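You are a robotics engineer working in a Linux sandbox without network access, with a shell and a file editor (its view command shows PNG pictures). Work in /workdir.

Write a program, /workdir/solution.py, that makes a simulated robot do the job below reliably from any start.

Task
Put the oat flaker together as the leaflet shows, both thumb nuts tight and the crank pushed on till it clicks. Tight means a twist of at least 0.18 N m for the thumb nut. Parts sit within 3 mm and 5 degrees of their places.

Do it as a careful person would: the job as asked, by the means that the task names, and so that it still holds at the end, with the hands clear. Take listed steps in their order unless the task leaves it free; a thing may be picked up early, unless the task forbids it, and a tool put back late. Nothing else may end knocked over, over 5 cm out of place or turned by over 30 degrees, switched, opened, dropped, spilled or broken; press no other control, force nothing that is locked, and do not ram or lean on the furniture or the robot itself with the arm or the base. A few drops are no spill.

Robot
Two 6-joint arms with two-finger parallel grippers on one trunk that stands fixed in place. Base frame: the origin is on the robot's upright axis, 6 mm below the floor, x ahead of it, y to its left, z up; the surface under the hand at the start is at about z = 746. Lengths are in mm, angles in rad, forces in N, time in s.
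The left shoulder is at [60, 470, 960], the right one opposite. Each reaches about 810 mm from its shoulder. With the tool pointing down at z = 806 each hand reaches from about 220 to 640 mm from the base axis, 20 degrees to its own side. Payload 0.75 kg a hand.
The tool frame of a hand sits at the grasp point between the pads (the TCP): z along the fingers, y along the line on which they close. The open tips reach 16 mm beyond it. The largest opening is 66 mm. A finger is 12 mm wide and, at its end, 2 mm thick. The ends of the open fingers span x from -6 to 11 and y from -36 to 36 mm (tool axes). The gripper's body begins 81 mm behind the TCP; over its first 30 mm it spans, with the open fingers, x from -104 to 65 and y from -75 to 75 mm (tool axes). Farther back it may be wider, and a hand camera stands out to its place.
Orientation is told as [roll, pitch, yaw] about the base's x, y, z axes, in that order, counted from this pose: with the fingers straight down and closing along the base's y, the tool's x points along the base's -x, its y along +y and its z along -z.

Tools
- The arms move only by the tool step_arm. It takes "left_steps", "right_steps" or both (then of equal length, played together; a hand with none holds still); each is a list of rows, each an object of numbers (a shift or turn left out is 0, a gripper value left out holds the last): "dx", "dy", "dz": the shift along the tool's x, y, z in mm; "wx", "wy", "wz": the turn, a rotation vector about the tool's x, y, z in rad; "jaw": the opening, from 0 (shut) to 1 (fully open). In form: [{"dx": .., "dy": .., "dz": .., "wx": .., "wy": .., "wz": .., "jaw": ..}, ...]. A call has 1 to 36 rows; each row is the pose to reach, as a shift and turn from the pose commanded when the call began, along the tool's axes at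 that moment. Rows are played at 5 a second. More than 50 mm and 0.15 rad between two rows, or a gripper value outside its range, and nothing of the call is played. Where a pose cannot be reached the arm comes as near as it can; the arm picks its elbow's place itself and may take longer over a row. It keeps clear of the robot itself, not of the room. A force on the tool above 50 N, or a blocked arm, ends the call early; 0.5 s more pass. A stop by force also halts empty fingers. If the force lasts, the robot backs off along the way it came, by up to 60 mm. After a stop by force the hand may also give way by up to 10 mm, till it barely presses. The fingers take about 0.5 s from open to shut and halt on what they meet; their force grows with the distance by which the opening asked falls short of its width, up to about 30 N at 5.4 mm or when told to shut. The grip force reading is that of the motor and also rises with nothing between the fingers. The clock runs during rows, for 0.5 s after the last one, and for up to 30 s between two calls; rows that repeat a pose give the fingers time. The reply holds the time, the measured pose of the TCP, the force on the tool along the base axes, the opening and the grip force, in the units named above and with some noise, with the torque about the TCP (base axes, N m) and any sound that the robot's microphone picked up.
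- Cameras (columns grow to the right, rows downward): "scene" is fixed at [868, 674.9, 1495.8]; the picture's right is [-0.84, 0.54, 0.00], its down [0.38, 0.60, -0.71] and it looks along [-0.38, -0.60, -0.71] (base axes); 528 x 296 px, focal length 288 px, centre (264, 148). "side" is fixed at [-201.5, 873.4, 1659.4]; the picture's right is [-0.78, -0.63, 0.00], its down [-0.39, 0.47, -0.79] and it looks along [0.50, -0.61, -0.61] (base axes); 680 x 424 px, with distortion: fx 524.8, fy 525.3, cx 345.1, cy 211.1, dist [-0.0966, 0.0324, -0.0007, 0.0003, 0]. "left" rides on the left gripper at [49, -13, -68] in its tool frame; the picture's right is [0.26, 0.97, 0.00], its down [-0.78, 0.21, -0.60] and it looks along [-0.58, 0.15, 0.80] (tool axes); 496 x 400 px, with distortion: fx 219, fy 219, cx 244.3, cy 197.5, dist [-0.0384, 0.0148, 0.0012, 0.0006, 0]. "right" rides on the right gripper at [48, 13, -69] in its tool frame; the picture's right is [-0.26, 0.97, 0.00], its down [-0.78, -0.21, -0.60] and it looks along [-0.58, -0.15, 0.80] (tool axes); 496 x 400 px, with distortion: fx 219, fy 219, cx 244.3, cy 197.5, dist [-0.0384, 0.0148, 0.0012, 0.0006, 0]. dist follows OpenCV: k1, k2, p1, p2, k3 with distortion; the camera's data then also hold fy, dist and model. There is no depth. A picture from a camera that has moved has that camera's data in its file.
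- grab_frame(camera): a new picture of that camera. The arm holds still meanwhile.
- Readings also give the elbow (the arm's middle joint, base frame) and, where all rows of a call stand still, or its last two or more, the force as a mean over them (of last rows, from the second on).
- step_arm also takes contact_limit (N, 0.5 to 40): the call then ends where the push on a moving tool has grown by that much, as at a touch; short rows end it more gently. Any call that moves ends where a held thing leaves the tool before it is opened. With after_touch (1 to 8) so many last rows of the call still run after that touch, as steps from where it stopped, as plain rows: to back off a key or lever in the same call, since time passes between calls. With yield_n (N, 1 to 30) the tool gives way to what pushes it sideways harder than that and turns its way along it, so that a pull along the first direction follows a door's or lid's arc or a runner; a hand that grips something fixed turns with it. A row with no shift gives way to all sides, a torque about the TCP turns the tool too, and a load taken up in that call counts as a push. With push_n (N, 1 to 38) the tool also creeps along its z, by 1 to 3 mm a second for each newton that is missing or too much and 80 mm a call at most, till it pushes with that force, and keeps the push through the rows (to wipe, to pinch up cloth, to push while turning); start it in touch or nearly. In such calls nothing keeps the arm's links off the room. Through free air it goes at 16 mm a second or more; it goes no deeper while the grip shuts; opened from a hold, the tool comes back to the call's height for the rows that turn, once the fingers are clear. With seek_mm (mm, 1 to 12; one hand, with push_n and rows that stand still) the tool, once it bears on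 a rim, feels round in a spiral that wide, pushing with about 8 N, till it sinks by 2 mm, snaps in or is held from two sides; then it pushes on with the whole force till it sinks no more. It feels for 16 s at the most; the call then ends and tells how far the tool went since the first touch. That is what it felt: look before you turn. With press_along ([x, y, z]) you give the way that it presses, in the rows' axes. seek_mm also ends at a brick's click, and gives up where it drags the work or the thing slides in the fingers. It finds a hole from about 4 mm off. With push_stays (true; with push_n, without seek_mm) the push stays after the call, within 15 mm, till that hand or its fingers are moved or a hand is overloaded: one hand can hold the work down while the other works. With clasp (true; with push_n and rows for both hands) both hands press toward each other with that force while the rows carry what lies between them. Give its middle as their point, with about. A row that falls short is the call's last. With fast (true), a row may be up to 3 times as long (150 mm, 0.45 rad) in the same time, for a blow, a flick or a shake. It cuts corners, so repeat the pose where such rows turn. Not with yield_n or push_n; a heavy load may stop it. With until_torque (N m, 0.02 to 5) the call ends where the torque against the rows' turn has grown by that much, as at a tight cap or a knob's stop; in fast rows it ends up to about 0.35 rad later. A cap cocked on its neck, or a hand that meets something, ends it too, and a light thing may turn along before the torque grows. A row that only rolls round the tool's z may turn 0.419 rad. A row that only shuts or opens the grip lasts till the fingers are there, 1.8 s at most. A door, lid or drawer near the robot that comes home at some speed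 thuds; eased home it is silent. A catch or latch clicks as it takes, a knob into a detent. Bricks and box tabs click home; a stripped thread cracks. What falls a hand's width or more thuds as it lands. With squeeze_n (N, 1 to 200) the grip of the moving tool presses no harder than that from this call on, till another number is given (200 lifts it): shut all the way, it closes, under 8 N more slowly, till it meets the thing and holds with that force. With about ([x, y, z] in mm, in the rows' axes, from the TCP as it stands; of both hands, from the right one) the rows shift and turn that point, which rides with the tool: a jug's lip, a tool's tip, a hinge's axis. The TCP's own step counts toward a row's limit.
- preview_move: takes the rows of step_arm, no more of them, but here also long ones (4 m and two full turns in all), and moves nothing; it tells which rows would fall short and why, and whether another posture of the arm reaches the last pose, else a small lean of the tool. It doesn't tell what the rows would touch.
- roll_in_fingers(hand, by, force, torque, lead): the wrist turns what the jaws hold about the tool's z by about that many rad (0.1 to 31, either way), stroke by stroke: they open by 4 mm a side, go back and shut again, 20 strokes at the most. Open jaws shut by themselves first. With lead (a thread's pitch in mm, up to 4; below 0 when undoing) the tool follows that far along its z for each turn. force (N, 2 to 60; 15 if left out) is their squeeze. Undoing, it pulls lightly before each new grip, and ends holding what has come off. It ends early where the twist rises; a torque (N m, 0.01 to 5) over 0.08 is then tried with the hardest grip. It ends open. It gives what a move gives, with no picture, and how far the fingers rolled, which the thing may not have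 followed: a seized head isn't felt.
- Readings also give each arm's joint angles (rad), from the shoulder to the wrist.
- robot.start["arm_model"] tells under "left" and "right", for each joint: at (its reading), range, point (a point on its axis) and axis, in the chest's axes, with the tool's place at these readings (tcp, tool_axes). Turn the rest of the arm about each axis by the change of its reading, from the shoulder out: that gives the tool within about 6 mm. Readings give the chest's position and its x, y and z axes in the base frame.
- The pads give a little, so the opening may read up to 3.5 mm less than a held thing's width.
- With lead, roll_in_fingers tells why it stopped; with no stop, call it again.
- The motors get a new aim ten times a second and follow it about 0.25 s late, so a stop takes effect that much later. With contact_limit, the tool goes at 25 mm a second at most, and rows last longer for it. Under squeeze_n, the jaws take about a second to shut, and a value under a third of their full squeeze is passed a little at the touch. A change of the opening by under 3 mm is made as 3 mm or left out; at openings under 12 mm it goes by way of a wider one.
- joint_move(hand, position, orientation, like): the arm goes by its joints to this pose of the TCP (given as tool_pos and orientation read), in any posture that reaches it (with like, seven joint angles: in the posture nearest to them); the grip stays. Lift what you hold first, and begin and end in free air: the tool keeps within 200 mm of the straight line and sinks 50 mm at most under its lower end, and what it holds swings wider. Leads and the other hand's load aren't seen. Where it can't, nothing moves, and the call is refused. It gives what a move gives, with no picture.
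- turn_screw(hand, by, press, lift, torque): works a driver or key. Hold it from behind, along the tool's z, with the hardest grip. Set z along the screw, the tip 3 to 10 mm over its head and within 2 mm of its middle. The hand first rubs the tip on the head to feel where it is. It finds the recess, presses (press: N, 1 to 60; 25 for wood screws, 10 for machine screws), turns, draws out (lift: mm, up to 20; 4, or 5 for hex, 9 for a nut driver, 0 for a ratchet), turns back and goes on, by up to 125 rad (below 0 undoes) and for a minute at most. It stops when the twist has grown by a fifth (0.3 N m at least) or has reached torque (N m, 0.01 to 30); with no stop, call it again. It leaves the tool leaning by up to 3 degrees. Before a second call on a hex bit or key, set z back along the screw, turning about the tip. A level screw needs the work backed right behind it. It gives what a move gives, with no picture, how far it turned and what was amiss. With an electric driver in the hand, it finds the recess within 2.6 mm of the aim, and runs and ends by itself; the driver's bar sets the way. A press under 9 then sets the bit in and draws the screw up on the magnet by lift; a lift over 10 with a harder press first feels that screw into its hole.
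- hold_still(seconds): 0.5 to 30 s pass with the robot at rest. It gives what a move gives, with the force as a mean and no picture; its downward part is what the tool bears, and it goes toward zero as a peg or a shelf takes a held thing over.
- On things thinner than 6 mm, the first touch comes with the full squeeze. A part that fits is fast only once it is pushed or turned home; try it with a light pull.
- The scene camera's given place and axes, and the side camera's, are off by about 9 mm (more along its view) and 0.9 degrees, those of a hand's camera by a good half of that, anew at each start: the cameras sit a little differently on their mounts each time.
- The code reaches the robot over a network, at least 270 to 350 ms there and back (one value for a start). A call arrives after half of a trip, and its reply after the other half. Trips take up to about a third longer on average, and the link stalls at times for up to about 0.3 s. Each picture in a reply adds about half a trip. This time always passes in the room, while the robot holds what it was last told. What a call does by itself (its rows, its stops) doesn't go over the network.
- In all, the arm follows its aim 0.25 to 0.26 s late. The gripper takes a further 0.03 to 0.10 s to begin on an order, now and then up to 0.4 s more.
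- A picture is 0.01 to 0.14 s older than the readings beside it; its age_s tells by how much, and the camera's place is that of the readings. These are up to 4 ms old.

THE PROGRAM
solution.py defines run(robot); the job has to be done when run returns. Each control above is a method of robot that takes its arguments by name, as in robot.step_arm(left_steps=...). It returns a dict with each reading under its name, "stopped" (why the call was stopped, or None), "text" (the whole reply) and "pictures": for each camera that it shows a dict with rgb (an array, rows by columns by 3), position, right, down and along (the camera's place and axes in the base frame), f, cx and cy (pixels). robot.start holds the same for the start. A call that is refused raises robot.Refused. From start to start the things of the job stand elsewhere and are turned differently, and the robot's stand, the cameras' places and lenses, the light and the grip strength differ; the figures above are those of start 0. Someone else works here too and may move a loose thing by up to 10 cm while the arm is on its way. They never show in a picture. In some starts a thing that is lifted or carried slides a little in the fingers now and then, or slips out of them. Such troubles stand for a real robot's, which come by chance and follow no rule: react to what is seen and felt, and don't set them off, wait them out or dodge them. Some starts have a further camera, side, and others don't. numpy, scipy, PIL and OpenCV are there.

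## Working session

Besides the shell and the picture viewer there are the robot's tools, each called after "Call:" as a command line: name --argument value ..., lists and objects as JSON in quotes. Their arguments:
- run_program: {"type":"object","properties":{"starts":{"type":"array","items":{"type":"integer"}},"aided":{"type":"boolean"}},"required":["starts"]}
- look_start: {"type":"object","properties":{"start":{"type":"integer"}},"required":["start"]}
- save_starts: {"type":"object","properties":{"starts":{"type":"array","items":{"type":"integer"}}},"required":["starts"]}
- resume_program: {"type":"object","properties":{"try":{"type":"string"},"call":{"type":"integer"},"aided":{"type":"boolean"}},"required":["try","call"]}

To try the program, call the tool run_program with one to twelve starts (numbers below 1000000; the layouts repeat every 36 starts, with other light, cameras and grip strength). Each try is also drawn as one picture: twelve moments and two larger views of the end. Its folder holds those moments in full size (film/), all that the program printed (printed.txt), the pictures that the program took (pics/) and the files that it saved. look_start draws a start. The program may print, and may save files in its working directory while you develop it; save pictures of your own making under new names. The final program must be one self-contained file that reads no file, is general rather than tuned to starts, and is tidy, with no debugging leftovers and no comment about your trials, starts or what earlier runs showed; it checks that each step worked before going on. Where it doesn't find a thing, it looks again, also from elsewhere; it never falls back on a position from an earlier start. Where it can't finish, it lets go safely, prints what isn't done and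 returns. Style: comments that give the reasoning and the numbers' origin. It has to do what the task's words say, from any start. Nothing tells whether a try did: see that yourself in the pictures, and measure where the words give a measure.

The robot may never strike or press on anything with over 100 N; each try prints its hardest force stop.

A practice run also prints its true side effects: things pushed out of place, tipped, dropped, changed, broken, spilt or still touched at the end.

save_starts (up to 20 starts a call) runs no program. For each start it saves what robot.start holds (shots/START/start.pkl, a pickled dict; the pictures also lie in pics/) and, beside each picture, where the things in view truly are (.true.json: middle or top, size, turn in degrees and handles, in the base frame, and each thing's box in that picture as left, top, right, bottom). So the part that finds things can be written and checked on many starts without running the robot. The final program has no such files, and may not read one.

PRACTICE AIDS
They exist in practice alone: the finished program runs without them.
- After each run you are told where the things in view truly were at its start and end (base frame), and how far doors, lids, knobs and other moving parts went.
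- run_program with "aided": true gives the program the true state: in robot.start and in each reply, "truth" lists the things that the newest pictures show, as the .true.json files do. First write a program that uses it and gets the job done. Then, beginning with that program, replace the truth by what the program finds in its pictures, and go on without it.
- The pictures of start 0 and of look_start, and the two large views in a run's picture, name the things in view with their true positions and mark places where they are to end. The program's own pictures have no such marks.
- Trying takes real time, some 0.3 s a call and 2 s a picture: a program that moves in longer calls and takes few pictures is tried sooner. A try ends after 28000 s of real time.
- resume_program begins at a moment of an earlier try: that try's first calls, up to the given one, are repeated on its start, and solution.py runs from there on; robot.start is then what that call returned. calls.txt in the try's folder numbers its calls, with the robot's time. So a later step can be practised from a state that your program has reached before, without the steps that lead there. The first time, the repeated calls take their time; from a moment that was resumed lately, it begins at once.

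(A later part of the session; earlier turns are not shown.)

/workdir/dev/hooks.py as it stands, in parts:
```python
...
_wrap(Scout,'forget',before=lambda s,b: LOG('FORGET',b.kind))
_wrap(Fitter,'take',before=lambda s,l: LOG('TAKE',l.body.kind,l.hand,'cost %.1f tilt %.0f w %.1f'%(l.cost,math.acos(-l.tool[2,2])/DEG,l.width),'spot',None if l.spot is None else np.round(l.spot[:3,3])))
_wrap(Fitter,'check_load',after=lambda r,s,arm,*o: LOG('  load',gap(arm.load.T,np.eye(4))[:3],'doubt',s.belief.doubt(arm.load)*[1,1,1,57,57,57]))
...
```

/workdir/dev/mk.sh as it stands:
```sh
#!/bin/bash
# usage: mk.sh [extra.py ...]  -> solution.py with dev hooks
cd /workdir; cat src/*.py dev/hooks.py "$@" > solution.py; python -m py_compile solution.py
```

```bash
cd /workdir && sed -i 's/math.acos(-l.tool\[2,2\])/math.acos(np.clip(-l.tool[2,2],-1,1))/' dev/hooks.py && grep -n "acos\|asin\|math.sqrt\|math.log" src/*.py dev/hooks.py | cut -c1-200; cat dev/hooks.py | cut -c1-260
```

```text
src/b_shape.py:103:                    out = c * unit(side) + sign * math.sqrt(1 - c * c) * np.cross(axis, unit(side))
src/c_picture.py:207:                self.T, self.size, self.surprise = nudge(T, root @ z), size + root[6] @ z, math.sqrt(z @ z)
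src/c_picture.py:210:                self.all_round = math.sqrt(max(found, 0) / (expected + 1e-9))
src/e_parts.py:148:    return tipped(T, carry(T, SHAPES[kind].middle), unit(np.cross(up, Z)) * math.acos(min(1, up[2])))
src/f_belief.py:80:        self.loosen(("play", hand), [self.PLAY * math.sqrt(1 - keep * keep)] * 6)
src/i_arm.py:186:            level_reach = math.sqrt(max(max(600 ** 2, wrist @ wrist) - (wrist[2] + h) ** 2, 1))
src/l_steps.py:44:            angle = math.acos(np.clip(axis @ local[:3, :3] @ axis, -1, 1))
dev/hooks.py:55:_wrap(Fitter,'take',before=lambda s,l: LOG('TAKE',l.body.kind,l.hand,'cost %.1f tilt %.0f w %.1f'%(l.cost,math.acos(np.clip(-l.tool[2,2],-1,1))/DEG,l.width),'spot',None if l.spot is No
dev/hooks.py:67:    for b in B.bodies: T=B.where(b); LOG('BODY',b.kind,np.round(carry(T,b.shape.middle*B.size),1),'yaw %.0f tilt %.1f'%(yaw_of(T)/DEG,math.acos(min(1,T[2,2]))/DEG),'fitted' if b.fitted
# ======== development hooks (not part of the final program)
import pickle as _pk, time as _tm, traceback as _tb, sys as _sys, io as _io, os as _os
np.set_printoptions(precision=2,suppress=True,linewidth=200)
_NS=globals(); _S=dict(n=0,pics=0,t=0,job=None,log=None,shots=[],cpu=_tm.process_time())
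def LOG(*a):
    if _S['log'] is None: _S['log']=open('log.txt','w')
    _S['log'].write('%4d %6.1f '%(_S['n'],_S['t'])+' '.join(('%.2f'%x if isinstance(x,float) else str(x)) for x in a)+'\n'); _S['log'].flush()
class _P(_pk.Pickler):
    def persistent_id(s,o):
        if isinstance(o,type) and _NS.get(o.__name__) is o: return ('c',o.__name__)
        if isinstance(o,Shape):
            for k,v in SHAPES.items():
                if v is o: return ('s',k)
        if isinstance(o,_Spy) or type(o).__name__ in('Robot','Fake'): return ('r',0)
class _U(_pk.Unpickler):
    def persistent_load(s,p): return _NS[p[1]] if p[0]=='c' else SHAPES[p[1]] if p[0]=='s' else _S.get('robot')
def _dumps(o): f=_io.BytesIO(); _P(f).dump(o); return f.getvalue()
def _loads(b): return _U(_io.BytesIO(b)).load()
class _Cap(BaseException): pass
class _Spy:
    def __init__(s,r): s._r=r; s.start=r.start; s.Refused=r.Refused
    def __getattr__(s,name):
        def call(**k):
            if _S['t']>_NS.get('CAP',3400): LOG('CAPPED'); raise _Cap()
            try: r=getattr(s._r,name)(**k)
            except s.Refused as e: LOG('REFUSED',name,e); raise
            finally: _S['n']+=1
            _S['t']=r.get('time_s',_S['t']); _S['last']=r if name!='grab_frame' else _S.get('last')
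            if name=='grab_frame': _S['raw']=r['pictures'][k['camera']]; _S['truth']=r.get('truth')
            odd=[l for l in r.get('text','').split('\n') if l and not l.startswith(('time_s','left_','right_','chest','stops so far','left joints allow','right joints allow'))]
            if odd and name!='grab_frame': LOG('TEXT',name,' | '.join(odd))
            return r
        return call
def _wrap(cls,name,before=None,after=None):
    f=getattr(cls,name)
    def g(*a,**k):
        if before: before(*a,**k)
        r=f(*a,**k)
        if after: after(r,*a,**k)
        return r
    setattr(cls,name,g)
def _looked(pic,arm):
    pic.n=_S['pics']; _S['pics']+=1; LOG('PIC',pic.n,arm.hand)
    for t in _S.get('truth') or []:
        if _S.get('kind') and t['name'].endswith(_S['kind']): LOG('  TRUTH',t['name'],t['centre'],'yaw',t.get('yaw'),'tilt',t.get('tilt'),t.get('foot_top_z'))
    _os.makedirs('shots',exist_ok=True); _pk.dump(dict(raw=_S['raw'],hand=arm.hand,job=_dumps(_S['job']),n=_S['n']),open('shots/%03d.pkl'%pic.n,'wb'))
_wrap(Arm,'look',after=_looked)
def _matched(m,B,h,pic,body,*a,**k):
    if m.share>0 and (body.hand or m.seen>.3):
        C=B.camera(h); d=gap(C@m.T,B.where(body))
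        LOG('  match',body.kind+('*' if body.hand else ''),'share %.2f len %d seen %.2f sur %.1f'%(m.share,m.length,m.seen,m.surprise),d[:3],d[3:]/DEG)
_wrap(Belief,'match',after=_matched)
_wrap(Sighting,'__init__',after=lambda r,s,kind,T,spread,views,*a: len(views)>1 and s.merit>.4 and LOG('  sighting',kind,'%.2f w%.1f p%.2f'%(s.merit,s.weight,s.paint),np.round(s.T[:3,3])))
_wrap(Scout,'forget',before=lambda s,b: LOG('FORGET',b.kind))
_wrap(Fitter,'take',before=lambda s,l: LOG('TAKE',l.body.kind,l.hand,'cost %.1f tilt %.0f w %.1f'%(l.cost,math.acos(np.clip(-l.tool[2,2],-1,1))/DEG,l.width),'spot',None if l.spot is None else np.round(l.spot[:3,3])))
_wrap(Fitter,'check_load',after=lambda r,s,arm,*o: LOG('  load',gap(arm.load.T,np.eye(4))[:3],'doubt',s.belief.doubt(arm.load)*[1,1,1,57,57,57]))
_wrap(Arm,'grip',after=lambda r,arm,*a,**k: LOG('  grip',arm.hand,'%.1f -> %.1f'%(arm.opening,arm.width)))
_wrap(Job,'attempt',before=lambda job,step: _check('attempt '+step.name))
_wrap(Job,'attempt',before=lambda job,step: _S.update(kind=step.kind))
def _followed(r,arm,path,speed,*a,**k):
    d=gap(arm.tool,tool_at(arm.hand,path[-1])); LOG('  move',arm.hand,'v%d'%np.max(speed),'to',np.round(arm.tool[:3,3],1),'err',np.round(d[:3],1),np.round(d[3:]/DEG,1),'w %.1f'%arm.width,'F',_S['last'][arm.hand+'_ft_force'])
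    if arm.sure: open('joints.txt','a').write(repr((arm.hand,arm.aim.tolist(),arm.belief.q[arm.hand].tolist(),list(_S['last'][arm.hand+'_ft_force'])+list(_S['last'][arm.hand+'_moment']),arm.load and arm.load.kind))+'\n')
_wrap(Arm,'follow',after=_followed)
def _report(job):
    B=job.belief; LOG('size',B.size)
    for h in HANDS: LOG(h,'zero',B['zero',h]*1e3,'give',B['give',h]*1e3,'seat',B['seat',h]*[1,1,1,1e3,1e3,1e3],'learnt',np.round(job.arms[h].learnt.ravel()*1e3))
    for b in B.bodies: T=B.where(b); LOG('BODY',b.kind,np.round(carry(T,b.shape.middle*B.size),1),'yaw %.0f tilt %.1f'%(yaw_of(T)/DEG,math.acos(min(1,T[2,2]))/DEG),'fitted' if b.fitted else '')
def _check(name): _os.makedirs('cp',exist_ok=True); _pk.dump(dict(job=_dumps(_S['job']),n=_S['n']),open('cp/%04d.pkl'%_S['n'],'wb')); LOG('CHECKPOINT',name,'cpu %.0f'%(_tm.process_time()-_S['cpu']))
_wrap(Job,'__init__',before=lambda job,robot: _S.update(job=job))
_wrap(Job,'prepare',after=lambda r,job: (_report(job),_check('prepared')))
def _upgrade(job):
    for a in job.arms.values():
        for k,v in dict(hold=0.,dropped=None,heard='',prop=np.zeros(6),squeeze=200,squeeze_told=200).items(): a.__dict__.setdefault(k,v)
    job.scout.__dict__.setdefault('strayed',False); job.room.__dict__.setdefault('shyness',5.); job.fitter.__dict__.setdefault('taken_from',None); job.fitter.__dict__.setdefault('taken_with',None); job.__dict__.setdefault('doubts',[])
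    new={s.name:s for s in leaflet()}
    for s in job.steps: s.__dict__.update({k:v for k,v in new[s.name].__dict__.items() if k not in('body','done','turns') or k not in s.__dict__})
_wrap(Scout,'track_flaker',after=lambda r,s,*a: r and LOG('SLID',s.base.T[:3,3],yaw_of(s.base.T)/DEG))
_wrap(Scout,'find_flaker',before=lambda s,*a: LOG('STRAYED'))
def _guard(cls,name):
    f=getattr(cls,name)
    def g(*a,**k):
        try: return f(*a,**k)
        except Trouble: raise
        except Exception as e: LOG('BUG Error',_tb.format_exc()[-900:]); raise Trouble('bug')
    setattr(cls,name,g)
_guard(Job,'attempt'); _guard(Fitter,'clear')
_run=run
def run(robot):
    _S['robot']=spy=_Spy(robot)
    try:
        if 'RESUME' in _NS:
            cp=_pk.load(open(RESUME,'rb')); _S['n']=cp['n']; _S['job']=job=_loads(cp['job']); _S['last']=robot.start; _upgrade(job); job.arms['left'].note(robot.start); resumed(job)
        else: _run(spy)
    except _Cap: print('capped')
    except Exception: LOG(_tb.format_exc()); print(_tb.format_exc()[-700:])
    finally:
        if _S['job']: _report(_S['job']); _check('end')
def _nearest(arm,q):
    R=arm.room; B=arm.belief; T=tool_at(arm.hand,q)[None]; o=max(arm.width,arm.opening); out=[]
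    for b,th in zip([b.kind for b in B.bodies if not b.hand]+['furniture','deck'],R.things()):
        out.append((R.beside(T,o,[th],30)[0],'hand-'+b))
        if arm.load: out.append((apart(arm.load.shape,T@arm.load.T,B.size,*th,30)[0],'load-'+b))
    return '%.1f %s (all %.1f) at %s'%(*min(out),arm.gaps([q])[0],np.round(T[0,:3,3]))
_route=Arm.route
def _route2(arm,T,*a):
    seen=[]; g=arm.gaps
    def gaps(path,cap=20): r=g(path,cap); seen.append((path,r)); return r
    arm.gaps=gaps
    try: return _route(arm,T,*a)
    except NoWay:
        del arm.gaps
        for path,r in seen[:3*a[0]]: LOG('   NOROUTE',len(path),_nearest(arm,path[int(np.argmin(r))]) if np.isfinite(path).all() else 'nan')
        LOG('   NOROUTE q',arm.joints,joints_for(arm.hand,T)); raise
    finally: arm.__dict__.pop('gaps',None)
Arm.route=_route2
_slide=Arm.slide
def _slide2(arm,T,*a,**k):
    try: return _slide(arm,T,*a,**k)
    except NoWay: LOG('   NOLINE',arm.joints,joints_for(arm.hand,T),gap(T,arm.tool)); raise
Arm.slide=_slide2
```

```bash
cd /workdir && cat src/j_scout.py
```

```text
# ---------------------------------------------------------------- seeing the work

# On which side of the base each kind of part is laid out, and how many there are.
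KIT = {"side": ("left", 2), "plate": ("left", 1), "cup": ("left", 1), "clamp": ("left", 2), "block": ("left", 2),
       "nut": ("left", 2), "brush": ("left", 1), "lid": ("right", 1), "hopper": ("right", 1),
       "long roller": ("right", 1), "short roller": ("right", 1), "crank": ("right", 1)}


class Scout:
    """Finds the base, the trays and the parts, and keeps the belief about them fresh."""

    def __init__(self, belief, room, arms):
        self.belief, self.room, self.arms = belief, room, arms
        self.base, self.seated = None, dict.fromkeys(HANDS, 0)
        self.lost_at, self.strayed = None, False  # where something was last missed, and whether the base was

    def of_kind(self, *kinds):
        return [body for body in self.belief.bodies if body.kind in kinds]

    @property
    def trays(self):
        return self.of_kind("left tray", "right tray")

    @property
    def flaker(self):
        return [self.base] + [body for body in self.belief.bodies if body.fitted]

    @property
    def loose(self):
        return [body for body in self.of_kind(*KIT) if not body.fitted and not body.hand]

    def lacks(self, kind):
        return len(self.of_kind(kind)) < KIT[kind][1]

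    def on_base(self, point):
        return carry(self.base.T, np.multiply(point, self.belief.size))

    def floor_under(self, points):
        """The height of the table, a tray's floor or the base under each point."""
        size, height = self.belief.size, np.zeros(len(points))
        for body, half, high in [(tray, TRAY, TRAY_FLOOR) for tray in self.trays] + [(self.base, BASE, BASE_HIGH)]:
            height[(np.abs(carry(inv(body.T), points)[:, :2]) < half * size).all(1)] = high
        return self.base.T[2, 3] + (height - BASE_HIGH) * size

    def check_seat(self, arm, pic):
        """The open fingers in the picture tell how the camera sits on the hand."""
        belief, hand = self.belief, arm.hand
        if self.seated[hand] < 3 and arm.width > 65.5:
            M, H = belief.sight(hand, arm.tool, belief.tool_rows(hand), sized=False)
            match = Match(pic, open_fingers(), M, 1.0, H @ belief.P @ H.T + belief.FLOOR / 4, tries=8)
            if match.share > .6 and match.surprise < 5:
                belief.accept(match, M, H, 1.0)
                self.seated[hand] += 1

    def refresh(self, arm, pic, body, *extras):
        """Takes in a body if the picture shows it where it is expected or, clearly better, within a further doubt.

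        Gives True if so, False if it is plainly not there, and None if the picture can't tell.
        """
        usual, first = LOOKS[body.kind][2], self.belief.match(arm.hand, pic, body)

        def worth(match):
            fair = match.share > .7 * usual and match.length > (45 if match.seen > .2 else 450) and match.surprise < 5
            return match.all_round * min(1, 1.2 * match.length / max(first.length, 1)) if fair else -1

        best, doubt = first, np.zeros(6)
        for extra in extras if body.hand or first.seen > .4 or first.length > 450 else ():
            if worth(best) < .9 * usual:
                match = self.belief.match(arm.hand, pic, body, extra, tries=8)
                if worth(match) > worth(best) + .12:
                    best, doubt = match, extra
        if worth(best) >= 0:
            self.belief.loosen(body, doubt)
            self.belief.take(arm.hand, body, best)
            return True
        return False if first.seen > .6 and first.length > 60 and first.all_round < .5 * usual else None

    def track_flaker(self, arm, pic):
        """The base stands loose, so where it isn't as expected it may have slid, with all that is on it."""
        slid = (7, 7, .1, .001, .001, .07)
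        match = self.belief.match(arm.hand, pic, self.base, slid, tries=8)
        if match.share > .55 and match.all_round > .45 and match.seen > .35 and match.surprise < 5:
            self.belief.jolt(self.flaker, slid)
            self.belief.take(arm.hand, self.base, match)
            return True
        return False

    def find_flaker(self, arm):
        """Seeks the base from above, up to 140 mm from where it was."""
        belief, start = self.belief, self.base.T
        for turn, tilt in ((0, 20), (-.7, 25), (.5, 10), (-.3, 40)):
            for view in self.outlook(arm, self.base.T[:3, 3], 380, turn, tilt, bare=True):
                rough = view.guesses("base", np.eye(4), spots_about(start, (140, 140), 7),
                                     yaw_of(start) + np.arange(-54, 55, 6) * DEG, np.ones_like(view.colour["warm"]))
                for T in distinct(self.base.shape, rough, 8) + [start]:
                    motion = T @ inv(self.base.T)
                    for body in self.flaker:
                        body.T = motion @ body.T
                    if self.track_flaker(arm, view.pic):
                        self.strayed = False
                        return
        raise Trouble("the base is not to be seen")

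    def glance(self, arm):
        """A picture, with the camera's place checked against the flaker's large parts."""
        pic, marks = arm.look(), [body for body in self.flaker if body.kind in ("side", "plate")]
        self.check_seat(arm, pic)
        there = self.refresh(arm, pic, self.base)
        if not any([there or self.track_flaker(arm, pic)] + [self.refresh(arm, pic, body) for body in marks]):
            matches = [self.belief.match(arm.hand, pic, body) for body in [self.base] + marks]
            length, found = sum(m.length for m in matches), sum(m.length * m.share for m in matches)
            self.strayed |= there is False or length > 500 and found < .22 * length
        return pic

    def review(self, arm, pic):
        """Checks the loose things near the camera, which may have been shoved or turned; forgets those that are gone."""
        eye = self.belief.camera(arm.hand)[:3, 3]
        for body in sorted(self.trays + self.loose, key=lambda b: -b.shape.radius):
            if np.linalg.norm(body.T[:3, 3] - eye) < 300 + body.shape.radius:
                if self.refresh(arm, pic, body, (8, 8, 2, .01, .01, .04), (5, 5, 3, .05, .05, .25)) is False:
                    self.forget(body)

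    def confirm(self):
        if self.lost_at is not None or self.strayed:
            raise Trouble("things are not where they were")

    def forget(self, body):
        self.lost_at = self.belief.where(body)[:3, 3]
        self.belief.bodies.remove(body)

    def find_base(self):
        arm, belief = self.arms["right"], self.belief
        for x, y in ((370, -85), (300, -130), (340, -20), (400, -200), (450, -150), (300, -60)):
            arm.travel(pose((x, y, 1070), leaning(.3, 20 * DEG)))
            pic = arm.look()
            self.check_seat(arm, pic)
            view = View(belief, "right", pic)
            # the table is at about 746, give or take the robot's stand and the uncorrected arm
            rough = view.guesses("base", np.eye(4), spots_about(pose((490, -60, 760)), (200, 240), 8),
                                 np.arange(-24, 25, 6) * DEG, view.unexplained())
            P = np.diag(np.square((12, 12, 20, .05, .05, .06)))
            matches = [view.match(SHAPES["base"], T, P) for T in distinct(SHAPES["base"], rough, 6)]
            for match in sorted(matches, key=lambda m: -m.share):
                if match.share > .5 and match.seen > .6 and view.paint("base", match) > .6:
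                    T = view.camera @ match.T
                    self.base = belief.add(Body("base", level(T[:3, 3], yaw_of(T))), (40, 40, 30, .0005, .0005, .15))
                    belief.take("right", self.base, match)
                    self.room.frame = self.base.T
                    return
        raise Trouble("the base is not to be seen")

    def calibrate(self, arm):
        """Views of the base from several sides tell the joints' zero errors apart from the base's place."""
        self.arms[OTHER[arm.hand]].park()
        inward, good, self.room.unseen = -SIDE[arm.hand], 0, 170
        for turn, tilt, roll in ((0, 25, 0), (.7, 5, 0), (-.8, 35, 0), (-.2, 55, 1.3), (.3, 45, -1), (-.4, 15, .5),
                                 (0, 40, 0), (.5, 25, 0)):
            arm.view(self.on_base((0, 0, 40)), 215, turn * inward, tilt * DEG, roll * inward)
            pic = arm.look()
            self.check_seat(arm, pic)
            match = self.belief.match(arm.hand, pic, self.base, tries=4 if good > 1 else 12)
            if match.share > .52 and match.seen > .5:
                self.belief.take(arm.hand, self.base, match)
                self.room.frame = self.base.T
                good += 1
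            if good >= 5:
                return
        if good < 3:
            raise Trouble(f"the {arm.hand} camera can't make out the base")

    def green_oblong(self, views, side):
        """The tray's pose on that side of the base that covers most green and least bare table, and how much."""
        step, half = 5, 90
        centre = self.room.frame @ pose((60, side * 500, -BASE_HIGH))
        spots = spots_about(centre, (step * half,) * 2, step) + TRAY_FLOOR * Z
        votes, voters = np.zeros(len(spots)), np.full(len(spots), 1e-3)
        for view in views:
            points = carry(view.back, spots)
            shown = view.shows(points, view.robot)
            votes += shown * view.lookup(view.colour["green"] - .7 * view.colour["pale"], points)
            voters += shown
        plan, best = (votes / voters).reshape(2 * half + 1, -1).astype(np.float32), (-np.inf, None)
        box = tuple(round(length * self.belief.size / step) for length in 2 * TRAY[::-1])
        for degrees in range(-88, 90, 2):
            askew = cv2.warpAffine(plan, cv2.getRotationMatrix2D((half, half), -degrees, 1), plan.shape)
            _, most, _, (v, u) = cv2.minMaxLoc(cv2.blur(askew, box, borderType=cv2.BORDER_CONSTANT))
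            if most > best[0]:
                best = most, centre @ level(0 * Z, degrees * DEG) @ pose(step * np.array([u - half, v - half, 0]))
        return best

    def seek_tray(self, views, hand):
        """Takes in that side's tray if the views bear it out; gives where it most likely is."""
        kind = hand + " tray"
        if self.of_kind(kind):
            return self.of_kind(kind)[0].T
        cover, T = self.green_oblong(views, SIDE[hand])
        sighting = Sighting(kind, T, (6, 6, 1.5, .004, .004, .03), views)
        if cover > .3 and sighting.merit > .55:
            self.belief.add(Body(kind, sighting.T), (2, 2, 1, .003, .003, .008))
        return T if cover > .15 else self.room.frame @ pose((-30, SIDE[hand] * 320, -BASE_HIGH))

    def seek(self, views, kind, fallen):
        """Finds as many parts of a kind as are missing, on the table and the trays; gives the doubtful ones."""
        # small parts may stand aslant on a tray's rim
        shape, lean = SHAPES[kind], .2 if kind in ("nut", "cup") else .1 if fallen else .05
        spread, hunches = (4, 4, 3, lean, lean, .15), []
        for view in views[::-1]:
            if not self.lacks(kind):
                break
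            if (kind, fallen) not in view.leads:
                under = level(view.camera[:3, 3] + 100 * view.camera[:3, 2])
                spots = spots_about(under, (340, 340), 4 if shape.radius < 40 else 6)
                # the cradles hold the rollers 4 mm above the floor
                spots[:, 2] = self.floor_under(spots) + 4 * ("roller" in kind)
                spots = spots[carry(inv(self.room.frame), spots)[:, 0] > -240]
                free = view.unexplained([self.base] * fallen)
                rough = [guess for rest, yaws in rests(kind, self.belief.size, fallen)
                         for guess in view.guesses(kind, rest, spots, yaws, free)]
                view.leads[kind, fallen] = [T for T in distinct(shape, rough, 8 if fallen else 5)
                                            if Sighting(kind, T, spread, [view]).merit > .3]
            order = sorted(views, key=lambda other: other is not view)
            sightings = [Sighting(kind, T, spread, order) for T in view.leads[kind, fallen]]
            # some parts look much the same upside down, which is far less likely
            for best in sorted(sightings, key=lambda s: -s.merit - .15 * upright(kind, s.T)):
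                if best.merit > .4 and self.lacks(kind) and self.room.free(shape, best.T, self.trays) > -3:
                    if best.merit > .72:
                        self.admit(best, order)
                    else:
                        hunches.append(best)
        return hunches

    def admit(self, sighting, views):
        """Pictures tell a small part's tilt poorly, so it counts as lying flat unless it plainly leans, as on a rim."""
        kind, middle = sighting.kind, carry(sighting.T, SHAPES[sighting.kind].middle)
        beyond = [(np.abs(carry(inv(tray.T), middle)[:2]) - TRAY * self.belief.size).max() for tray in self.trays]
        by_rim = any(abs(distance + 3) < SHAPES[kind].radius + 6 for distance in beyond)
        flat = Sighting(kind, levelled(kind, sighting.T), (4, 4, 3, .01, .01, .1), views)
        if flat.merit > sighting.merit - (.12 if by_rim else .3):
            self.belief.add(Body(kind, flat.T), (3, 3, 2, .015, .015, .05))
        else:
            self.belief.add(Body(kind, sighting.T), (3, 3, 2, .12, .12, .05))

    def reconsider(self, body, views, line, width):
        """Says whether close views, and the part's width along that line, show it to lie on another face."""
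        kind, size, (height, turns) = body.kind, self.belief.size, TWINS[body.kind]
        twins = [body.T @ tipped(np.eye(4), height * size * Z, turn * DEG * X) for turn in turns]
        twins = [body.T] + [T for T in twins if np.linalg.norm(gap(levelled(kind, T), T)[3:]) < .5]
        sightings = [Sighting(kind, T, (2, 2, 2, .03, .03, .05), views, [body]) for T in twins]
        felt = [abs(np.ptp(carry(T, body.shape.hull * size) @ line) - width) < 1 for T in twins]
        best = np.argmax([s.merit + .25 * fits + .15 * upright(kind, s.T) + .05 * (s is sightings[0])
                          for s, fits in zip(sightings, felt)])
        LOG('TWINS', kind, best, np.array([s.merit for s in sightings]), [int(f) for f in felt])
        if best:
            body.T = sightings[best].T
            self.belief.open(body, (3, 3, 2, .015, .015, .15))
        return best > 0

    def outlook(self, arm, point, distance, turn, tilt, bare=False):
        """A view of the point from above all that is not yet found, in a list; none if there is no way.

        Unless it is `bare`, what is known is checked in it.
        """
        self.room.unseen = 50 + max([SHAPES[kind].high[2] for kind in filter(self.lacks, KIT)] + [210 * bare])
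        try:
            arm.view(point, distance, yaw_of(self.room.frame) - arm.heading(point) + SIDE[arm.hand] * turn, tilt * DEG)
        except NoWay:
            return []
        finally:
            self.room.unseen = 0
        pic = arm.look() if bare else self.glance(arm)
        if not bare:
            self.review(arm, pic)
        return [View(self.belief, arm.hand, pic)]

    def survey(self, hand, kinds, near=None):
        """Looks about a point, or that side's tray, till no part of these kinds is missing; says if none is."""
        arm, views, inspected = self.arms[hand], [], []
        self.arms[OTHER[hand]].park()
        outlooks = [(-100, -70, -.3, 0), (-100, 100, .2, 0), (80, 100, .4, 10), (80, -70, -.4, 10), (-10, 10, .9, 25),
                    (-10, 10, -.8, 25), (-170, 10, 0, -10), (170, 10, 0, 15), (-20, -170, -.6, 5), (-20, 200, .6, 5)]
        if near is not None:
            outlooks = [(0, 0, -.4, 5), (0, 0, .6, 15)] + outlooks
        for i, (ahead, out, turn, tilt) in enumerate(outlooks):
            tray = self.seek_tray(views if i >= 4 else [], hand)
            point = (tray[:3, 3] if near is None else near) + self.room.frame[:3, :3] @ [ahead, SIDE[hand] * out, 0]
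            views = views[-5:] + self.outlook(arm, point, 300, turn, tilt)
            if i >= 3:
                self.seek_tray(views, hand)
            if i < 1 or i < 6 and not self.of_kind(hand + " tray"):
                continue
            fallen = near is not None or i >= 7
            hunches = [hunch for kind in kinds for hunch in self.seek(views, kind, fallen)]
            for hunch in sorted(hunches, key=lambda h: -h.merit):
                point = hunch.T[:3, 3]
                if (self.lacks(hunch.kind) and self.room.free(SHAPES[hunch.kind], hunch.T, self.trays) > -3
                        and len(inspected) < i + 2 and all(np.linalg.norm(point - p) > 25 for p in inspected)):
                    inspected.append(point)
                    close = self.outlook(arm, point, 190, -.5, 5) + self.outlook(arm, point, 190, .5, 15)
                    for kind in kinds:
                        self.seek(close, kind, fallen)
            if not any(map(self.lacks, kinds)):
                return True
        return False

    def find_again(self):
        """Seeks what is missing: first where something was lost, then about the trays and the base."""
        places = [(KIT[kind][0], None) for kind in filter(self.lacks, KIT)][:1]
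        if self.lost_at is not None and len(self.trays) == 2:
            places.insert(0, ("left" if self.lost_at[1] > 0 else "right", np.r_[self.lost_at[:2], self.room.table]))
        places += [(hand, self.on_base(-BASE_HIGH * Z)) for hand in HANDS] + [(hand, None) for hand in HANDS]
        for hand, near in places:
            if any(map(self.lacks, KIT)):
                self.survey(hand, list(filter(self.lacks, KIT)), near)
        self.lost_at = None

    def watch(self, arm, body):
        """Takes an idle arm's camera to where it best sees a part on the flaker, from its own side or the front."""
        T, size, camera = self.belief.where(body), self.belief.size, self.belief.camera(arm.hand)
        covers = [(shape, inv(camera @ U), scale) for shape, U, scale, _ in self.belief.covers(arm.hand, [body])]
        # what matters is the end of the part that goes in first
        points = body.shape.filling[np.argsort(np.linalg.norm(body.shape.filling, axis=1))[:40]]
        points = carry(T, points * size)

        def toll(place):
            hidden = [shape.hides(carry(back, place[:3, 3]) / scale, carry(back, points) / scale)
                      for shape, back, scale in covers]
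            return 5 * np.any(hidden, 0).mean()

        turn = yaw_of(self.base.T) - SIDE[arm.hand] * 65 * DEG - arm.heading(T[:3, 3])
        with contextlib.suppress(NoWay):
            arm.view(.8 * T[:3, 3] + .2 * self.base.T[:3, 3], 170 + body.shape.radius, turn, 45 * DEG, toll=toll)
```

```bash
cd /workdir && dev/mk.sh && (timeout 570 python dev/dry.py 4 21 22 23 24 25 26 27 > /tmp/d1.txt 2>&1 & timeout 570 python dev/dry.py 28 29 30 31 32 33 34 35 > /tmp/d2.txt 2>&1; wait); cat /tmp/d1.txt /tmp/d2.txt
```

```text
4 ok calls 703 sim 2067 cpu 45 legs 25 []  
21 ok calls 688 sim 2037 cpu 38 legs 19 [(7.4, 'clamp')]  
22 ok calls 692 sim 2015 cpu 49 legs 24 [(7.3, 'clamp')]  
23 ok calls 642 sim 1871 cpu 35 legs 19 []  
24 ok calls 696 sim 2030 cpu 51 legs 24 [(9.0, 'block')]  
25 ok calls 719 sim 2128 cpu 39 legs 24 []  
26 ok calls 644 sim 1912 cpu 36 legs 19 []  
27 ok calls 665 sim 1926 cpu 79 legs 21 []  
28 ok calls 637 sim 1891 cpu 45 legs 19 []  
29 ok calls 658 sim 1924 cpu 43 legs 21 []  
30 ok calls 653 sim 1931 cpu 34 legs 19 []  
31 ok calls 689 sim 2023 cpu 48 legs 24 []  
32 ok calls 667 sim 1939 cpu 44 legs 22 []  
33 ok calls 630 sim 1866 cpu 41 legs 19 []  
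34 ok calls 637 sim 1888 cpu 35 legs 19 []  
35 ok calls 646 sim 1915 cpu 37 legs 19 []  
```

```bash
cd /workdir && cat src/i_arm.py src/n_nut.py src/o_crank.py
```

```text
# ---------------------------------------------------------------- moving and looking

class Arm:
    """One arm with its camera.  It is told true poses and works out what to command.

    Rows count from the commanded pose, so that is tracked in `aim`, as joint angles.  A joint
    rests off its aim by its sag under weight, and trails it by its friction, which grows with
    the load; both are made up for, and what is left is learnt for each way of turning.
    """

    SAG = np.array([0, 2.85, 3.3, 8, 5, 0]) / 1000  # rad for each N m
    DRAG = np.array([4.2, 3, 1.5, 3.5, 2, 8]) / 1000
    DRAG_PER_TORQUE = np.array([0, 1.5, 2.2, 5, 5, 0]) / 1000
    TRUST = np.array([.5, .6, .5, .2, .2, .15])  # the wrist's joints stop at random within 4 mrad
    YIELD = 1 / np.array([60, 265, 227, 78, 150, 10.4])  # rad for each N m: how far a blocked joint's aim must lead
    FULL = 200  # the squeeze that stands for no limit

    def __init__(self, robot, belief, room, hand):
        self.robot, self.belief, self.room, self.hand = robot, belief, room, hand
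        self.aim, self.sure, self.learnt = None, False, np.zeros((2, 6))
        self.prop = np.zeros(6)  # what the robot adds to the command after a stop, so that the arm sags no further
        self.opening = 66.0  # as asked for; the belief has it as read
        self.hold = 0.0  # the opening as read when the load was taken
        self.squeeze = self.squeeze_told = self.FULL
        self.dropped, self.heard = None, ""

    @property
    def tool(self):
        return self.belief.tool(self.hand)

    @property
    def load(self):
        return self.belief.held(self.hand)

    @property
    def width(self):
        return self.belief.jaws[self.hand]

    @property
    def joints(self):
        q = self.belief.q[self.hand]
        return q + self.belief.error(self.hand, q)

    def note(self, reply):
        """The tool's pose is read more finely than the joints are, so their angles are worked out from it."""
        for hand, sign in zip(HANDS, (-1, 1)):
            rough = np.delete(reply[hand + "_joint angles"], 2) * [sign, 1, 1, sign, 1, sign]
            R = Rotation.from_euler("xyz", reply[hand + "_orientation"]).as_matrix() @ FINGERS_DOWN
            q = joints_for(hand, pose(reply[hand + "_tool_pos"], R))
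            self.belief.moved(hand, q if np.abs(q - rough).max() < .02 else rough)
            self.belief.jaws[hand] = reply[hand + "_gripper_width"]
        self.heard += "".join(line for line in reply["text"].splitlines() if line.startswith("heard"))
        return reply

    def jump(self, q):
        """Goes to these joint readings with a joint move, after which the commanded pose is known exactly."""
        T, sign = tool_at(self.hand, q), -1 if self.hand == "left" else 1
        with contextlib.suppress(self.robot.Refused):
            self.note(self.robot.joint_move(
                hand=self.hand, like=np.insert(q * [sign, 1, 1, sign, 1, sign], 2, 0).tolist(), position=T[:3, 3].tolist(),
                orientation=Rotation.from_matrix(T[:3, :3] @ FINGERS_DOWN).as_euler("xyz").tolist()))
            self.aim, self.sure, self.prop = q.copy(), True, np.zeros(6)

    def aims_for(self, path):
        """The aims that take the joints along a path of true angles, and the way each turns last."""
        hand, before, aims = self.hand, self.belief.q[self.hand], []
        for i, true in enumerate(path):
            q = true - self.belief.error(hand, true)
            torque = self.belief.torques(hand, true)
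            drag = self.DRAG + self.DRAG_PER_TORQUE * np.abs(torque)
            low, high = -self.SAG * torque - drag + self.learnt[0], -self.SAG * torque + drag + self.learnt[1]
            if i == 0:
                way = np.clip(2 * (self.aim - before - low) / np.maximum(high - low, .002) - 1, -1, 1)
            way = np.clip(way + (q - before) / .0015, -1, 1)
            aims.append(q + low + (high - low) * (way + 1) / 2)
            before = q
        return aims, way

    def lead(self, force):
        """What to add to the aims for the tool to press with that force."""
        return self.YIELD * (force @ jacobian(self.hand, self.joints)[:3]) / 1000

    def rows(self, aims):
        back = inv(tool_at(self.hand, self.aim - self.prop))
        steps = [gap(back @ tool_at(self.hand, q - self.prop), np.eye(4)).tolist() for q in aims]
        return [dict(zip(("dx", "dy", "dz", "wx", "wy", "wz"), step), jaw=self.opening / 66) for step in steps]

    def play(self, moves, **options):
        """One call of the robot; `moves` has the aims for this arm, or for both."""
        rows = {arm.hand + "_steps": arm.rows(aims) for arm, aims in moves.items()}
        if self.squeeze != self.squeeze_told:
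            options["squeeze_n"] = self.squeeze
        try:
            reply = self.note(self.robot.step_arm(**rows, **options))
            self.squeeze_told = self.squeeze
        except self.robot.Refused as refusal:
            raise NoWay(f"the {self.hand} arm's move was refused: {refusal}") from refusal
        stopped = reply["stopped"] or "out of reach" * ("out of reach" in reply["text"])
        self.room.shyness += 5 * ("robot's body" in reply["text"])
        for arm, aims in moves.items():
            arm.aim, q = aims[-1], self.belief.q[arm.hand]
            if stopped:
                arm.aim, arm.sure = q - self.SAG * self.belief.torques(arm.hand, q), False
            if reply["stopped"]:
                arm.prop = arm.aim - q
        if self.load and ("left the tool" in stopped or self.width < min(2, self.hold - 3)):
            self.lose()
        if stopped:
            raise Stopped(f"the {self.hand} arm stopped: {stopped}")
        return reply

    def lose(self):
        self.dropped = self.load
        self.belief.release(self.dropped, (3, 3, 3, .1, .1, .1))
        raise Trouble(f"the {self.dropped.kind} has left the fingers")

    def send(self, aims):
        """Plays aims as rows; steps that are too long for a row are split."""
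        split, before = [], self.aim
        for aim in aims:
            step = gap(tool_at(self.hand, aim), tool_at(self.hand, before))
            parts = max(1, math.ceil(np.linalg.norm(step[:3]) / 47), math.ceil(np.linalg.norm(step[3:]) / .14))
            split += [before + (aim - before) * (i + 1) / parts for i in range(parts)]
            before = aim
        return [self.play({self: split[first:first + 36]}) for first in range(0, len(split), 36)][-1]

    def follow(self, path, speed, free=True, rest=0, wait=0):
        """Goes along true joint angles at about `speed` mm a row, after `wait` still rows and before `rest` more."""
        path = np.array([self.joints] + list(path))
        tools = [tool_at(self.hand, q) for q in path]
        steps = np.array([gap(b, a) for a, b in zip(tools, tools[1:])])
        rows = np.maximum.reduce([np.linalg.norm(steps[:, :3], axis=1) / speed,
                                  np.linalg.norm(steps[:, 3:], axis=1) / np.minimum(.13, speed / 150),
                                  np.abs(np.diff(path, axis=0)).max(1) / .2]) + 1e-6
        along = np.r_[0, np.cumsum(rows)]
        count = math.ceil(along[-1] + min(2, along[-1]))
        pace = np.minimum(np.minimum(np.arange(count) + 1, count - np.arange(count)) / 3, 1)
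        marks = np.cumsum(pace) / pace.sum() * along[-1]
        aims, way = self.aims_for(np.stack([np.interp(marks, along, column) for column in path.T], 1))
        reply = self.send([self.aim] * wait + aims + aims[-1:] * rest)
        if free and not self.sure:
            self.aim = self.aim + np.clip(self.joints - path[-1], -.05, .05) * .8
        elif free:
            miss = np.clip(path[-1] - self.joints, -.008, .008) * self.TRUST
            self.learnt = np.clip(self.learnt + miss * np.array([way < -.9, way > .9]), -.02, .02)
        return reply

    def path_through(self, poses):
        """Joint angles for poses that lie close together, or None where the arm can't follow them."""
        path = joints_for(self.hand, poses)
        fine = (path[1:] > LOWEST + [0, 0, .33, .02, 0, .02]).all() and (path[1:] < HIGHEST - .02).all()
        return path if fine and np.abs(np.diff(path, axis=0)).max(initial=0) < .5 else None

    def slide(self, T, speed=12, free=True, rest=0):
        """Goes straight to a true pose."""
        d = gap(T, self.tool)
        count = 2 + int(np.linalg.norm(d[:3]) / 12 + np.linalg.norm(d[3:]) / .08)
        # with a nearly straight wrist the joints turn fast, which takes finer steps
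        for steps in (count, 8 * count):
            path = self.path_through([nudge(self.tool, d * t) for t in np.linspace(0, 1, steps)])
            if path is not None:
                return self.follow(path[1:], speed, free, rest)
        raise NoWay(f"the {self.hand} arm can't go straight there")

    def approach(self, T, tolerance, across=0 * Z):
        """Slides to a pose in free air, and again while it is further off than that, the way `across` aside."""
        for _ in range(3):
            self.slide(T, 6, rest=1)
            miss = gap(T, self.tool)
            if self.load:
                miss = gap(T @ self.load.T, self.tool @ self.load.T)
            if np.linalg.norm(miss[:3] - .7 * (miss[:3] @ across) * across) < tolerance:
                return

    def withdraw(self):
        """Takes the empty hand back and up from what it has been at, as far as the arm allows."""
        for back in (withdrawn(self.tool, 55), self.tool @ pose(-45 * Z), withdrawn(self.tool, 25)):
            with contextlib.suppress(NoWay):
                return self.slide(back, 6, free=False)
        raise NoWay(f"the {self.hand} hand can't draw back")

    def ascent(self, T, height):
        """The way up from T, drawn in toward the shoulder where the arm would be too near its full length."""
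        poses, wrist = [], T[:3, 3] - HAND * T[:3, 2] - SHOULDER[self.hand]
        for h in np.linspace(0, height, 2 + int(height / 12)):
            level_reach = math.sqrt(max(max(600 ** 2, wrist @ wrist) - (wrist[2] + h) ** 2, 1))
            poses.append(shifted(T, h * Z - unit(wrist * [1, 1, 0]) * max(0, np.hypot(*wrist[:2]) - level_reach)))
        return self.path_through(poses)

    def gaps(self, path, cap=20):
        opening = max(self.width, self.opening)
        return self.room.clearance(self.hand, [tool_at(self.hand, q) for q in path], opening, self.load, cap=cap)

    def arches(self, T):
        """Ways up, across and down to T, the lower first; then the same after a step back from the other arm."""
        # things may have been moved since they were seen, so an empty hand crosses above them all
        far = self.room.frame is not None and not self.load and np.linalg.norm(gap(T, self.tool)[:2]) > 80
        least = self.room.table + 175 if far else -np.inf
        for aside in (0 * X, SIDE[self.hand] * 90 * Y - 20 * X, -70 * self.tool[:3, 2], SIDE[self.hand] * 60 * Y - 70 * X):
            start = shifted(self.tool, aside)
            higher = max(start[2, 3], T[2, 3])
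            back = self.path_through([shifted(self.tool, t * aside) for t in np.linspace(0, 1, 1 + 6 * aside.any())])
            for lift, top in [(0, least), (30, least)] + [(30, max(higher + h, least)) for h in (0, 40, 90, 150, 220)]:
                up, down = (self.ascent(E, max(lift, top - E[2, 3])) for E in (start, T))
                if back is not None and up is not None and down is not None:
                    count = 2 + int(np.abs((up[-1] - down[-1]) * [650, 600, 500, 200, 220, 120]).sum() / 25)
                    yield np.r_[back[1:], up[1:], np.linspace(up[-1], down[-1], count)[1:-1], down[::-1]]

    def route(self, T, needed):
        """The first way to T that keeps 20 mm clear, or else the clearest; and its gaps.  A narrow one only if needed."""
        ends, ways, narrow = self.gaps([self.joints, joints_for(self.hand, T)]), [], []
        for path in self.arches(T):
            # near its ends the way need be no clearer than the ends are
            places, gaps = np.array([tool_at(self.hand, q)[:3, 3] for q in path]), self.gaps(path)
            away = np.linalg.norm(places[:, None] - [self.tool[:3, 3], T[:3, 3]], axis=2)
            spare = (gaps - np.minimum((ends - 1 + .15 * away).min(1), 20)).min()
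            if spare >= 0:
                return path, gaps
            if (gaps > np.minimum((np.minimum(ends, 3) - 1.5 + .02 * away).min(1), 6)).all():
                ways.append((spare, path, gaps))
            elif needed and gaps.min() > min(ends.min(), 3) - 1.5:
                narrow.append((np.minimum(gaps - 6, 0).sum(), path, gaps))
            if len(ways) == 7:
                break
        if not (ways := ways or narrow):
            raise NoWay(f"the {self.hand} arm finds no clear way")
        return max(ways, key=lambda way: way[0])[1:]

    def travel(self, T, needed=True):
        """The arm trails its aim and so cuts corners; it goes the slower the less room there is."""
        path, gaps = self.route(T, needed)
        self.follow(path, np.interp(gaps, (3, 20), (6, 28 if self.load else 42)), rest=1)
        if not self.sure and self.gaps([self.joints], 30)[0] >= 30:
            self.jump(self.aim)

    def grip(self, opening):
        """Sets the opening and waits for the fingers."""
        self.opening = float(np.clip(opening, 0, 66))
        self.send([self.aim] * 3)

    def look(self):
        pic = Picture(self.robot.grab_frame(camera=self.hand)["pictures"][self.hand])
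        # the picture's own pose is the finest reading of the joints
        q = joints_for(self.hand, pic.told @ inv(MOUNT[self.hand]))
        if np.abs(q - self.belief.q[self.hand]).max() < .02:
            self.belief.moved(self.hand, q)
        return pic

    def facing(self, point, R, distance, above=25 * DEG):
        """The tool pose with axes R whose camera has the point `above` its axis, clear of the fingers."""
        ray = MOUNT[self.hand][:3, :3] @ [0, -math.sin(above), math.cos(above)]
        return pose(point - R @ (MOUNT[self.hand][:3, 3] + distance * ray), R)

    def heading(self, point):
        return math.atan2(*(point - SHOULDER[self.hand])[1::-1])

    def view(self, point, distance, turn=0.0, tilt=0.0, roll=0.0, toll=None):
        """Goes where the camera sees the point, as nearly as may be from the side and distance asked.

        `toll` gives a further cost for each place of the camera.
        """
        options, self.opening = [], self.opening if self.load else 66.0
        for swing, lean, far in itertools.product((0, -.3, .3, -.6, .6, -1, 1), np.arange(-20, 101, 15) * DEG,
                                                  (1, 1.15, 1.35, 1.6, 2, 2.5)):
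            T = self.facing(point, leaning(self.heading(point) + turn + swing, lean, roll), distance * far)
            options.append((abs(swing) + 1.5 * abs(lean - tilt) + 3 * (far - 1), T))
        costs, tools = (np.array(column) for column in zip(*options))
        costs += .5 * strain(self.hand, tools)
        if toll:
            costs[np.isfinite(costs)] += [toll(T @ MOUNT[self.hand]) for T in tools[np.isfinite(costs)]]
        for i in np.argsort(costs)[:100]:
            if np.isfinite(costs[i]) and self.gaps([joints_for(self.hand, tools[i])], 25)[0] >= 25:
                with contextlib.suppress(NoWay):
                    return self.travel(tools[i], needed=False)
        raise NoWay(f"the {self.hand} camera finds no place to look from")

    def park(self):
        if np.linalg.norm(gap(self.tool, PARKED[self.hand])[:3]) > 50:
            self.travel(PARKED[self.hand])


# ---------------------------------------------------------------- the thumb nuts

class Spanner:
    """Runs a nut down its rod and tightens it, in strokes about the rod.

    Mostly the rod is too far off for an upright hand, so the hand leans and swings round it.
    With the full squeeze, a tight nut may turn the whole flaker on the table.  So the nut is run
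    down with a light squeeze, at which the pads slip first, and tightened in very short strokes.
    """

    TIGHT = .18  # N m
    LIGHT = 12  # N: the pads then slip at 0.1 to 0.3 N m
    FEWEST, MOST = 4.7, 8.0  # the turns that a thread may take

    def __init__(self, fitter, step):
        self.fitter, self.scout, self.belief, self.step, self.body = fitter, fitter.scout, fitter.belief, step, step.body
        sweeps = [(self.sweep(arm, tilt), tilt, arm) for arm in fitter.arms.values() for tilt in np.arange(0, 61, 7.5) * DEG]
        self.axes, self.tilt, self.arm = max(sweeps, key=lambda s: len(s[0]) * (1 - s[1] / 3))
        if len(self.axes) < 5:
            raise NoWay(f"no hand can turn the {step.name}")
        self.width, self.friction = 25 * self.belief.size, []
        self.at = self.middle = len(self.axes) // 2

    @property
    def height(self):
        return max(0.0, THREAD - self.step.turns)

    def tools(self, axes, sink=0.0):
        head = carry(self.step.place(self.scout), (self.height + 12 * self.belief.size - sink) * Z)
        return np.array([pose(head - R @ PAD, R) for R in axes])

    def sweep(self, arm, tilt):
        """The tool's axes, 10 degrees apart, along the longest clockwise stroke with that lean."""
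        heading = arm.heading(self.body.T[:3, 3])
        axes = np.array([leaning(heading - a * DEG, tilt) for a in range(-140, 141, 10)])
        tools, middle = self.tools(axes), len(axes) // 2
        fine = (strain(arm.hand, tools) < 2.2) & np.isfinite(strain(arm.hand, withdrawn(tools[middle], 55)))
        # where the wrist is nearly straight, or a joint at the end of its range, the arm would have to flip over
        fine &= np.abs(np.gradient(joints_for(arm.hand, tools), axis=0)).max(1) < .4
        if fine.any():
            fine[fine] = arm.room.clearance(arm.hand, tools[fine], 40, but=[self.body, self.scout.base], alone=True) > 1
        first, last = middle - np.argmin(np.r_[fine[middle::-1], 0]), middle + np.argmin(np.r_[fine[middle:], 0])
        return axes[first + 1:last]

    def swing(self, to, opening, sink=0.0):
        """Sets the fingers and swings the hand; gives the torque on it about the rod, as the last joint feels it."""
        arm, marks = self.arm, np.linspace(self.at, to, abs(to - self.at) + 1).round().astype(int)
        path = arm.path_through(self.tools(self.axes[marks], sink))
        if path is None:
            raise NoWay(f"the {arm.hand} arm can't swing round the {self.step.name}")
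        wait, arm.opening, self.at = 2 * (opening != arm.opening), opening, to
        reply = arm.follow(path, 20, free=bool(opening), rest=1, wait=wait)
        if not opening and abs(arm.width - self.width) > 5:
            raise Trouble(f"the fingers have lost the {self.step.name}")
        return -(reply[arm.hand + "_moment"] @ arm.tool[:3, 2]) / math.cos(self.tilt)

    def back(self, to, look):
        """Swings back with open fingers, which tells the wrist's own friction."""
        self.friction.append(-self.swing(to, self.width + 12))
        if look:
            self.scout.glance(self.arm)
            self.scout.confirm()
            self.arm.approach(self.tools(self.axes)[to], 2)

    def turn(self, to, squeeze):
        """Turns the nut and gives the twist that is felt.  At first a light push helps the thread to take."""
        turns, self.arm.squeeze = (to - self.at) / 36, squeeze
        self.belief.jolt(self.scout.flaker, (.5, .5, .05, .0005, .0005, .006))
        twist = self.swing(to, 0, 2 if self.height > 3 else .3) - np.mean(self.friction)
        self.step.turns += turns
        LOG('STROKE', 'turns %.2f twist %.2f friction %.2f' % (self.step.turns, twist, self.friction[-1]), squeeze)
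        return twist

    def run_down(self, snug):
        """Turns lightly till that twist is felt three times running, or the thread must be used up."""
        last, twists = len(self.axes) - 1, [0, 0, 0]
        while self.step.turns < self.MOST and min(twists[-3:]) < snug:
            # pads that slip a long way roll off the nut, so near the end the strokes are short
            short = self.step.turns + last / 36 > self.FEWEST
            self.back(self.middle - 2 if short else 0, len(self.friction) % 5 == 0)
            twists.append(self.turn(self.middle + 2 if short else last, self.LIGHT) * short)

    def tighten(self):
        """Says whether the twist was felt, or was seen to turn the flaker, which takes over 0.3 N m.

        A leaning hand's reading is off by up to 0.3 N m, so it only counts for much once the thread is used up.
        """
        twists, yaw = [], yaw_of(self.scout.base.T)
        doubt = .3 * math.tan(self.tilt) * (self.step.turns < self.MOST)
        self.back(self.middle, True)
        # the nut has twelve flats, so of three strokes begun 10 degrees apart one holds best
        for begin in (1, -1, 0) * 3:
            twists.append(self.turn(self.at + 1, Arm.FULL))
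            self.belief.jolt(self.scout.flaker, (2, 2, .05, .0005, .0005, .06))
            self.back(self.middle + begin, True)
            felt = np.mean(sorted(twists)[-2:]) - doubt
            if yaw - yaw_of(self.scout.base.T) > 3 * DEG or len(twists) > 3 and felt > self.TIGHT + .14:
                return True
        return felt > self.TIGHT + .03

    def run(self):
        """Says whether the nut is known to be tight."""
        arm = self.arm
        self.fitter.arms[OTHER[arm.hand]].park()
        arm.opening = self.width + 12
        arm.travel(withdrawn(self.tools(self.axes)[self.middle], 30))
        self.scout.glance(arm)
        self.scout.confirm()
        arm.slide(self.tools(self.axes)[self.middle], 6)
        try:
            for snug in (.08, np.inf):
                self.run_down(snug)
                if tight := self.tighten():
                    break
        finally:
            arm.squeeze = Arm.FULL
        arm.withdraw()
        return tight


# ---------------------------------------------------------------- the crank

class Press:
    """Pushes the crank on till it clicks.

    That takes more than the loose base stands, so the shut left fingers hold against the shaft's
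    other end.  As they also meet the clamp above it, they leave the roller about mid-way in its play.
    """

    LEAD = 3.0  # N, by which the left hand pushes harder: the roller slides at 2 and the base at about 12

    def __init__(self, fitter):
        self.fitter, self.scout, self.stands = fitter, fitter.scout, {}
        self.left, self.right = fitter.arms["left"], fitter.arms["right"]

    @property
    def axis(self):
        return self.scout.base.T[:3, 1]

    @property
    def clicked(self):
        return any(sound in self.left.heard + self.right.heard for sound in ("snap", "click"))

    def touch(self, arm, body, point, tip):
        """Sets that edge of the shut fingertips against a point on the end of the shaft or the hub."""
        scout, out, yaw = self.scout, SIDE[arm.hand] * self.axis, yaw_of(self.scout.base.T)

        def tool(R, back):
            return pose(scout.on_base(point) + back * out - R @ tip, R)

        axes = np.array([leaning(yaw - SIDE[arm.hand] * turn * DEG, tilt * DEG)
                         for turn in (105, 90, 75, 60, 45) for tilt in (45, 55, 65, 75, 85)])
        near, far = (np.array([tool(R, back) for R in axes]) for back in (5, 25))
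        costs = np.maximum(strain(arm.hand, near), strain(arm.hand, far)) + 2 * axes[:, :, 2] @ out
        costs[arm.room.clearance(arm.hand, near, 0, but=[body], cap=3) < 1.5] = np.inf
        if costs.min() == np.inf:
            raise NoWay(f"the {arm.hand} hand can't reach the end of the {body.kind}")
        R, arm.opening = axes[costs.argmin()], 0.0
        arm.travel(tool(R, 25))
        scout.glance(arm)
        scout.confirm()
        arm.approach(tool(R, 9), 1.5, across=out)
        arm.slide(tool(R, -2), 2, free=False, rest=1)
        self.stands[arm] = pose(arm.tool[:3, 3] - out, R)
        self.squeeze([1, 1])
        LOG('BRACE', arm.hand, gap(arm.tool, tool(R, 0))[:3], R[:, 2], costs.min())

    def brace(self):
        self.touch(self.left, self.scout.of_kind("long roller")[0], (-SEAT_X, ROD_Y + 9, AXLE_Z + 1.5), TIP_NEAR)

    def squeeze(self, forces):
        """Presses along the shaft with one force for each row."""
        moves = {}
        for arm, T in self.stands.items():
            rest = arm.aims_for([joints_for(arm.hand, T)])[0][0]
            moves[arm] = [rest + arm.lead(self.axis * (force if arm is self.right else -force - self.LEAD)) for force in forces]
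        list(moves)[-1].play(moves, fast=True)

    def pulse(self, forces):
        """Pushes ever harder, and briefly, as an arm that stays far behind its aim for 0.6 s counts as blocked."""
        R = self.right.tool[:3, :3]
        for force in forces:
            if not self.clicked:
                self.stands[self.right] = pose(self.right.tool[:3, 3] + 1.5 * self.axis, R)
                with contextlib.suppress(Stopped):
                    self.squeeze([5, force, force, 4, 1])
                LOG('PRESS', force, self.clicked, carry(inv(self.scout.base.T), self.right.tool[:3, 3]), self.right.width)

    def leave(self, arm):
        arm.slide(shifted(arm.tool, 25 * SIDE[arm.hand] * self.axis), 6, free=False)
        self.scout.belief.jolt(self.scout.flaker, (2, 2, .1, .001, .001, .02))

    def put_on(self, guide):
        """Slides the crank onto its shaft, as hard as the grip on its hub allows."""
        self.fitter.offer(guide)
        self.brace()
        self.left.heard = self.right.heard = ""
        guide.enter(guide.rims[0])
        guide.push(END_PLAY + 1)
        self.pulse((8, 11, 14, 17))
        self.fitter.let_go(self.right)
        self.leave(self.left)
        self.left.park()

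    def drive(self, crank):
        """Pushes on the end of the hub."""
        self.brace()
        end = carry(inv(self.scout.base.T) @ crank.T, -24 * self.scout.belief.size * Y) / self.scout.belief.size
        self.touch(self.right, crank, (-SEAT_X, end[1], AXLE_Z), TIP_FAR)
        self.pulse((14, 18, 22, 26, 30, 34, 38))
        self.leave(self.right)
        self.leave(self.left)
        self.left.park()
        self.right.withdraw()
```

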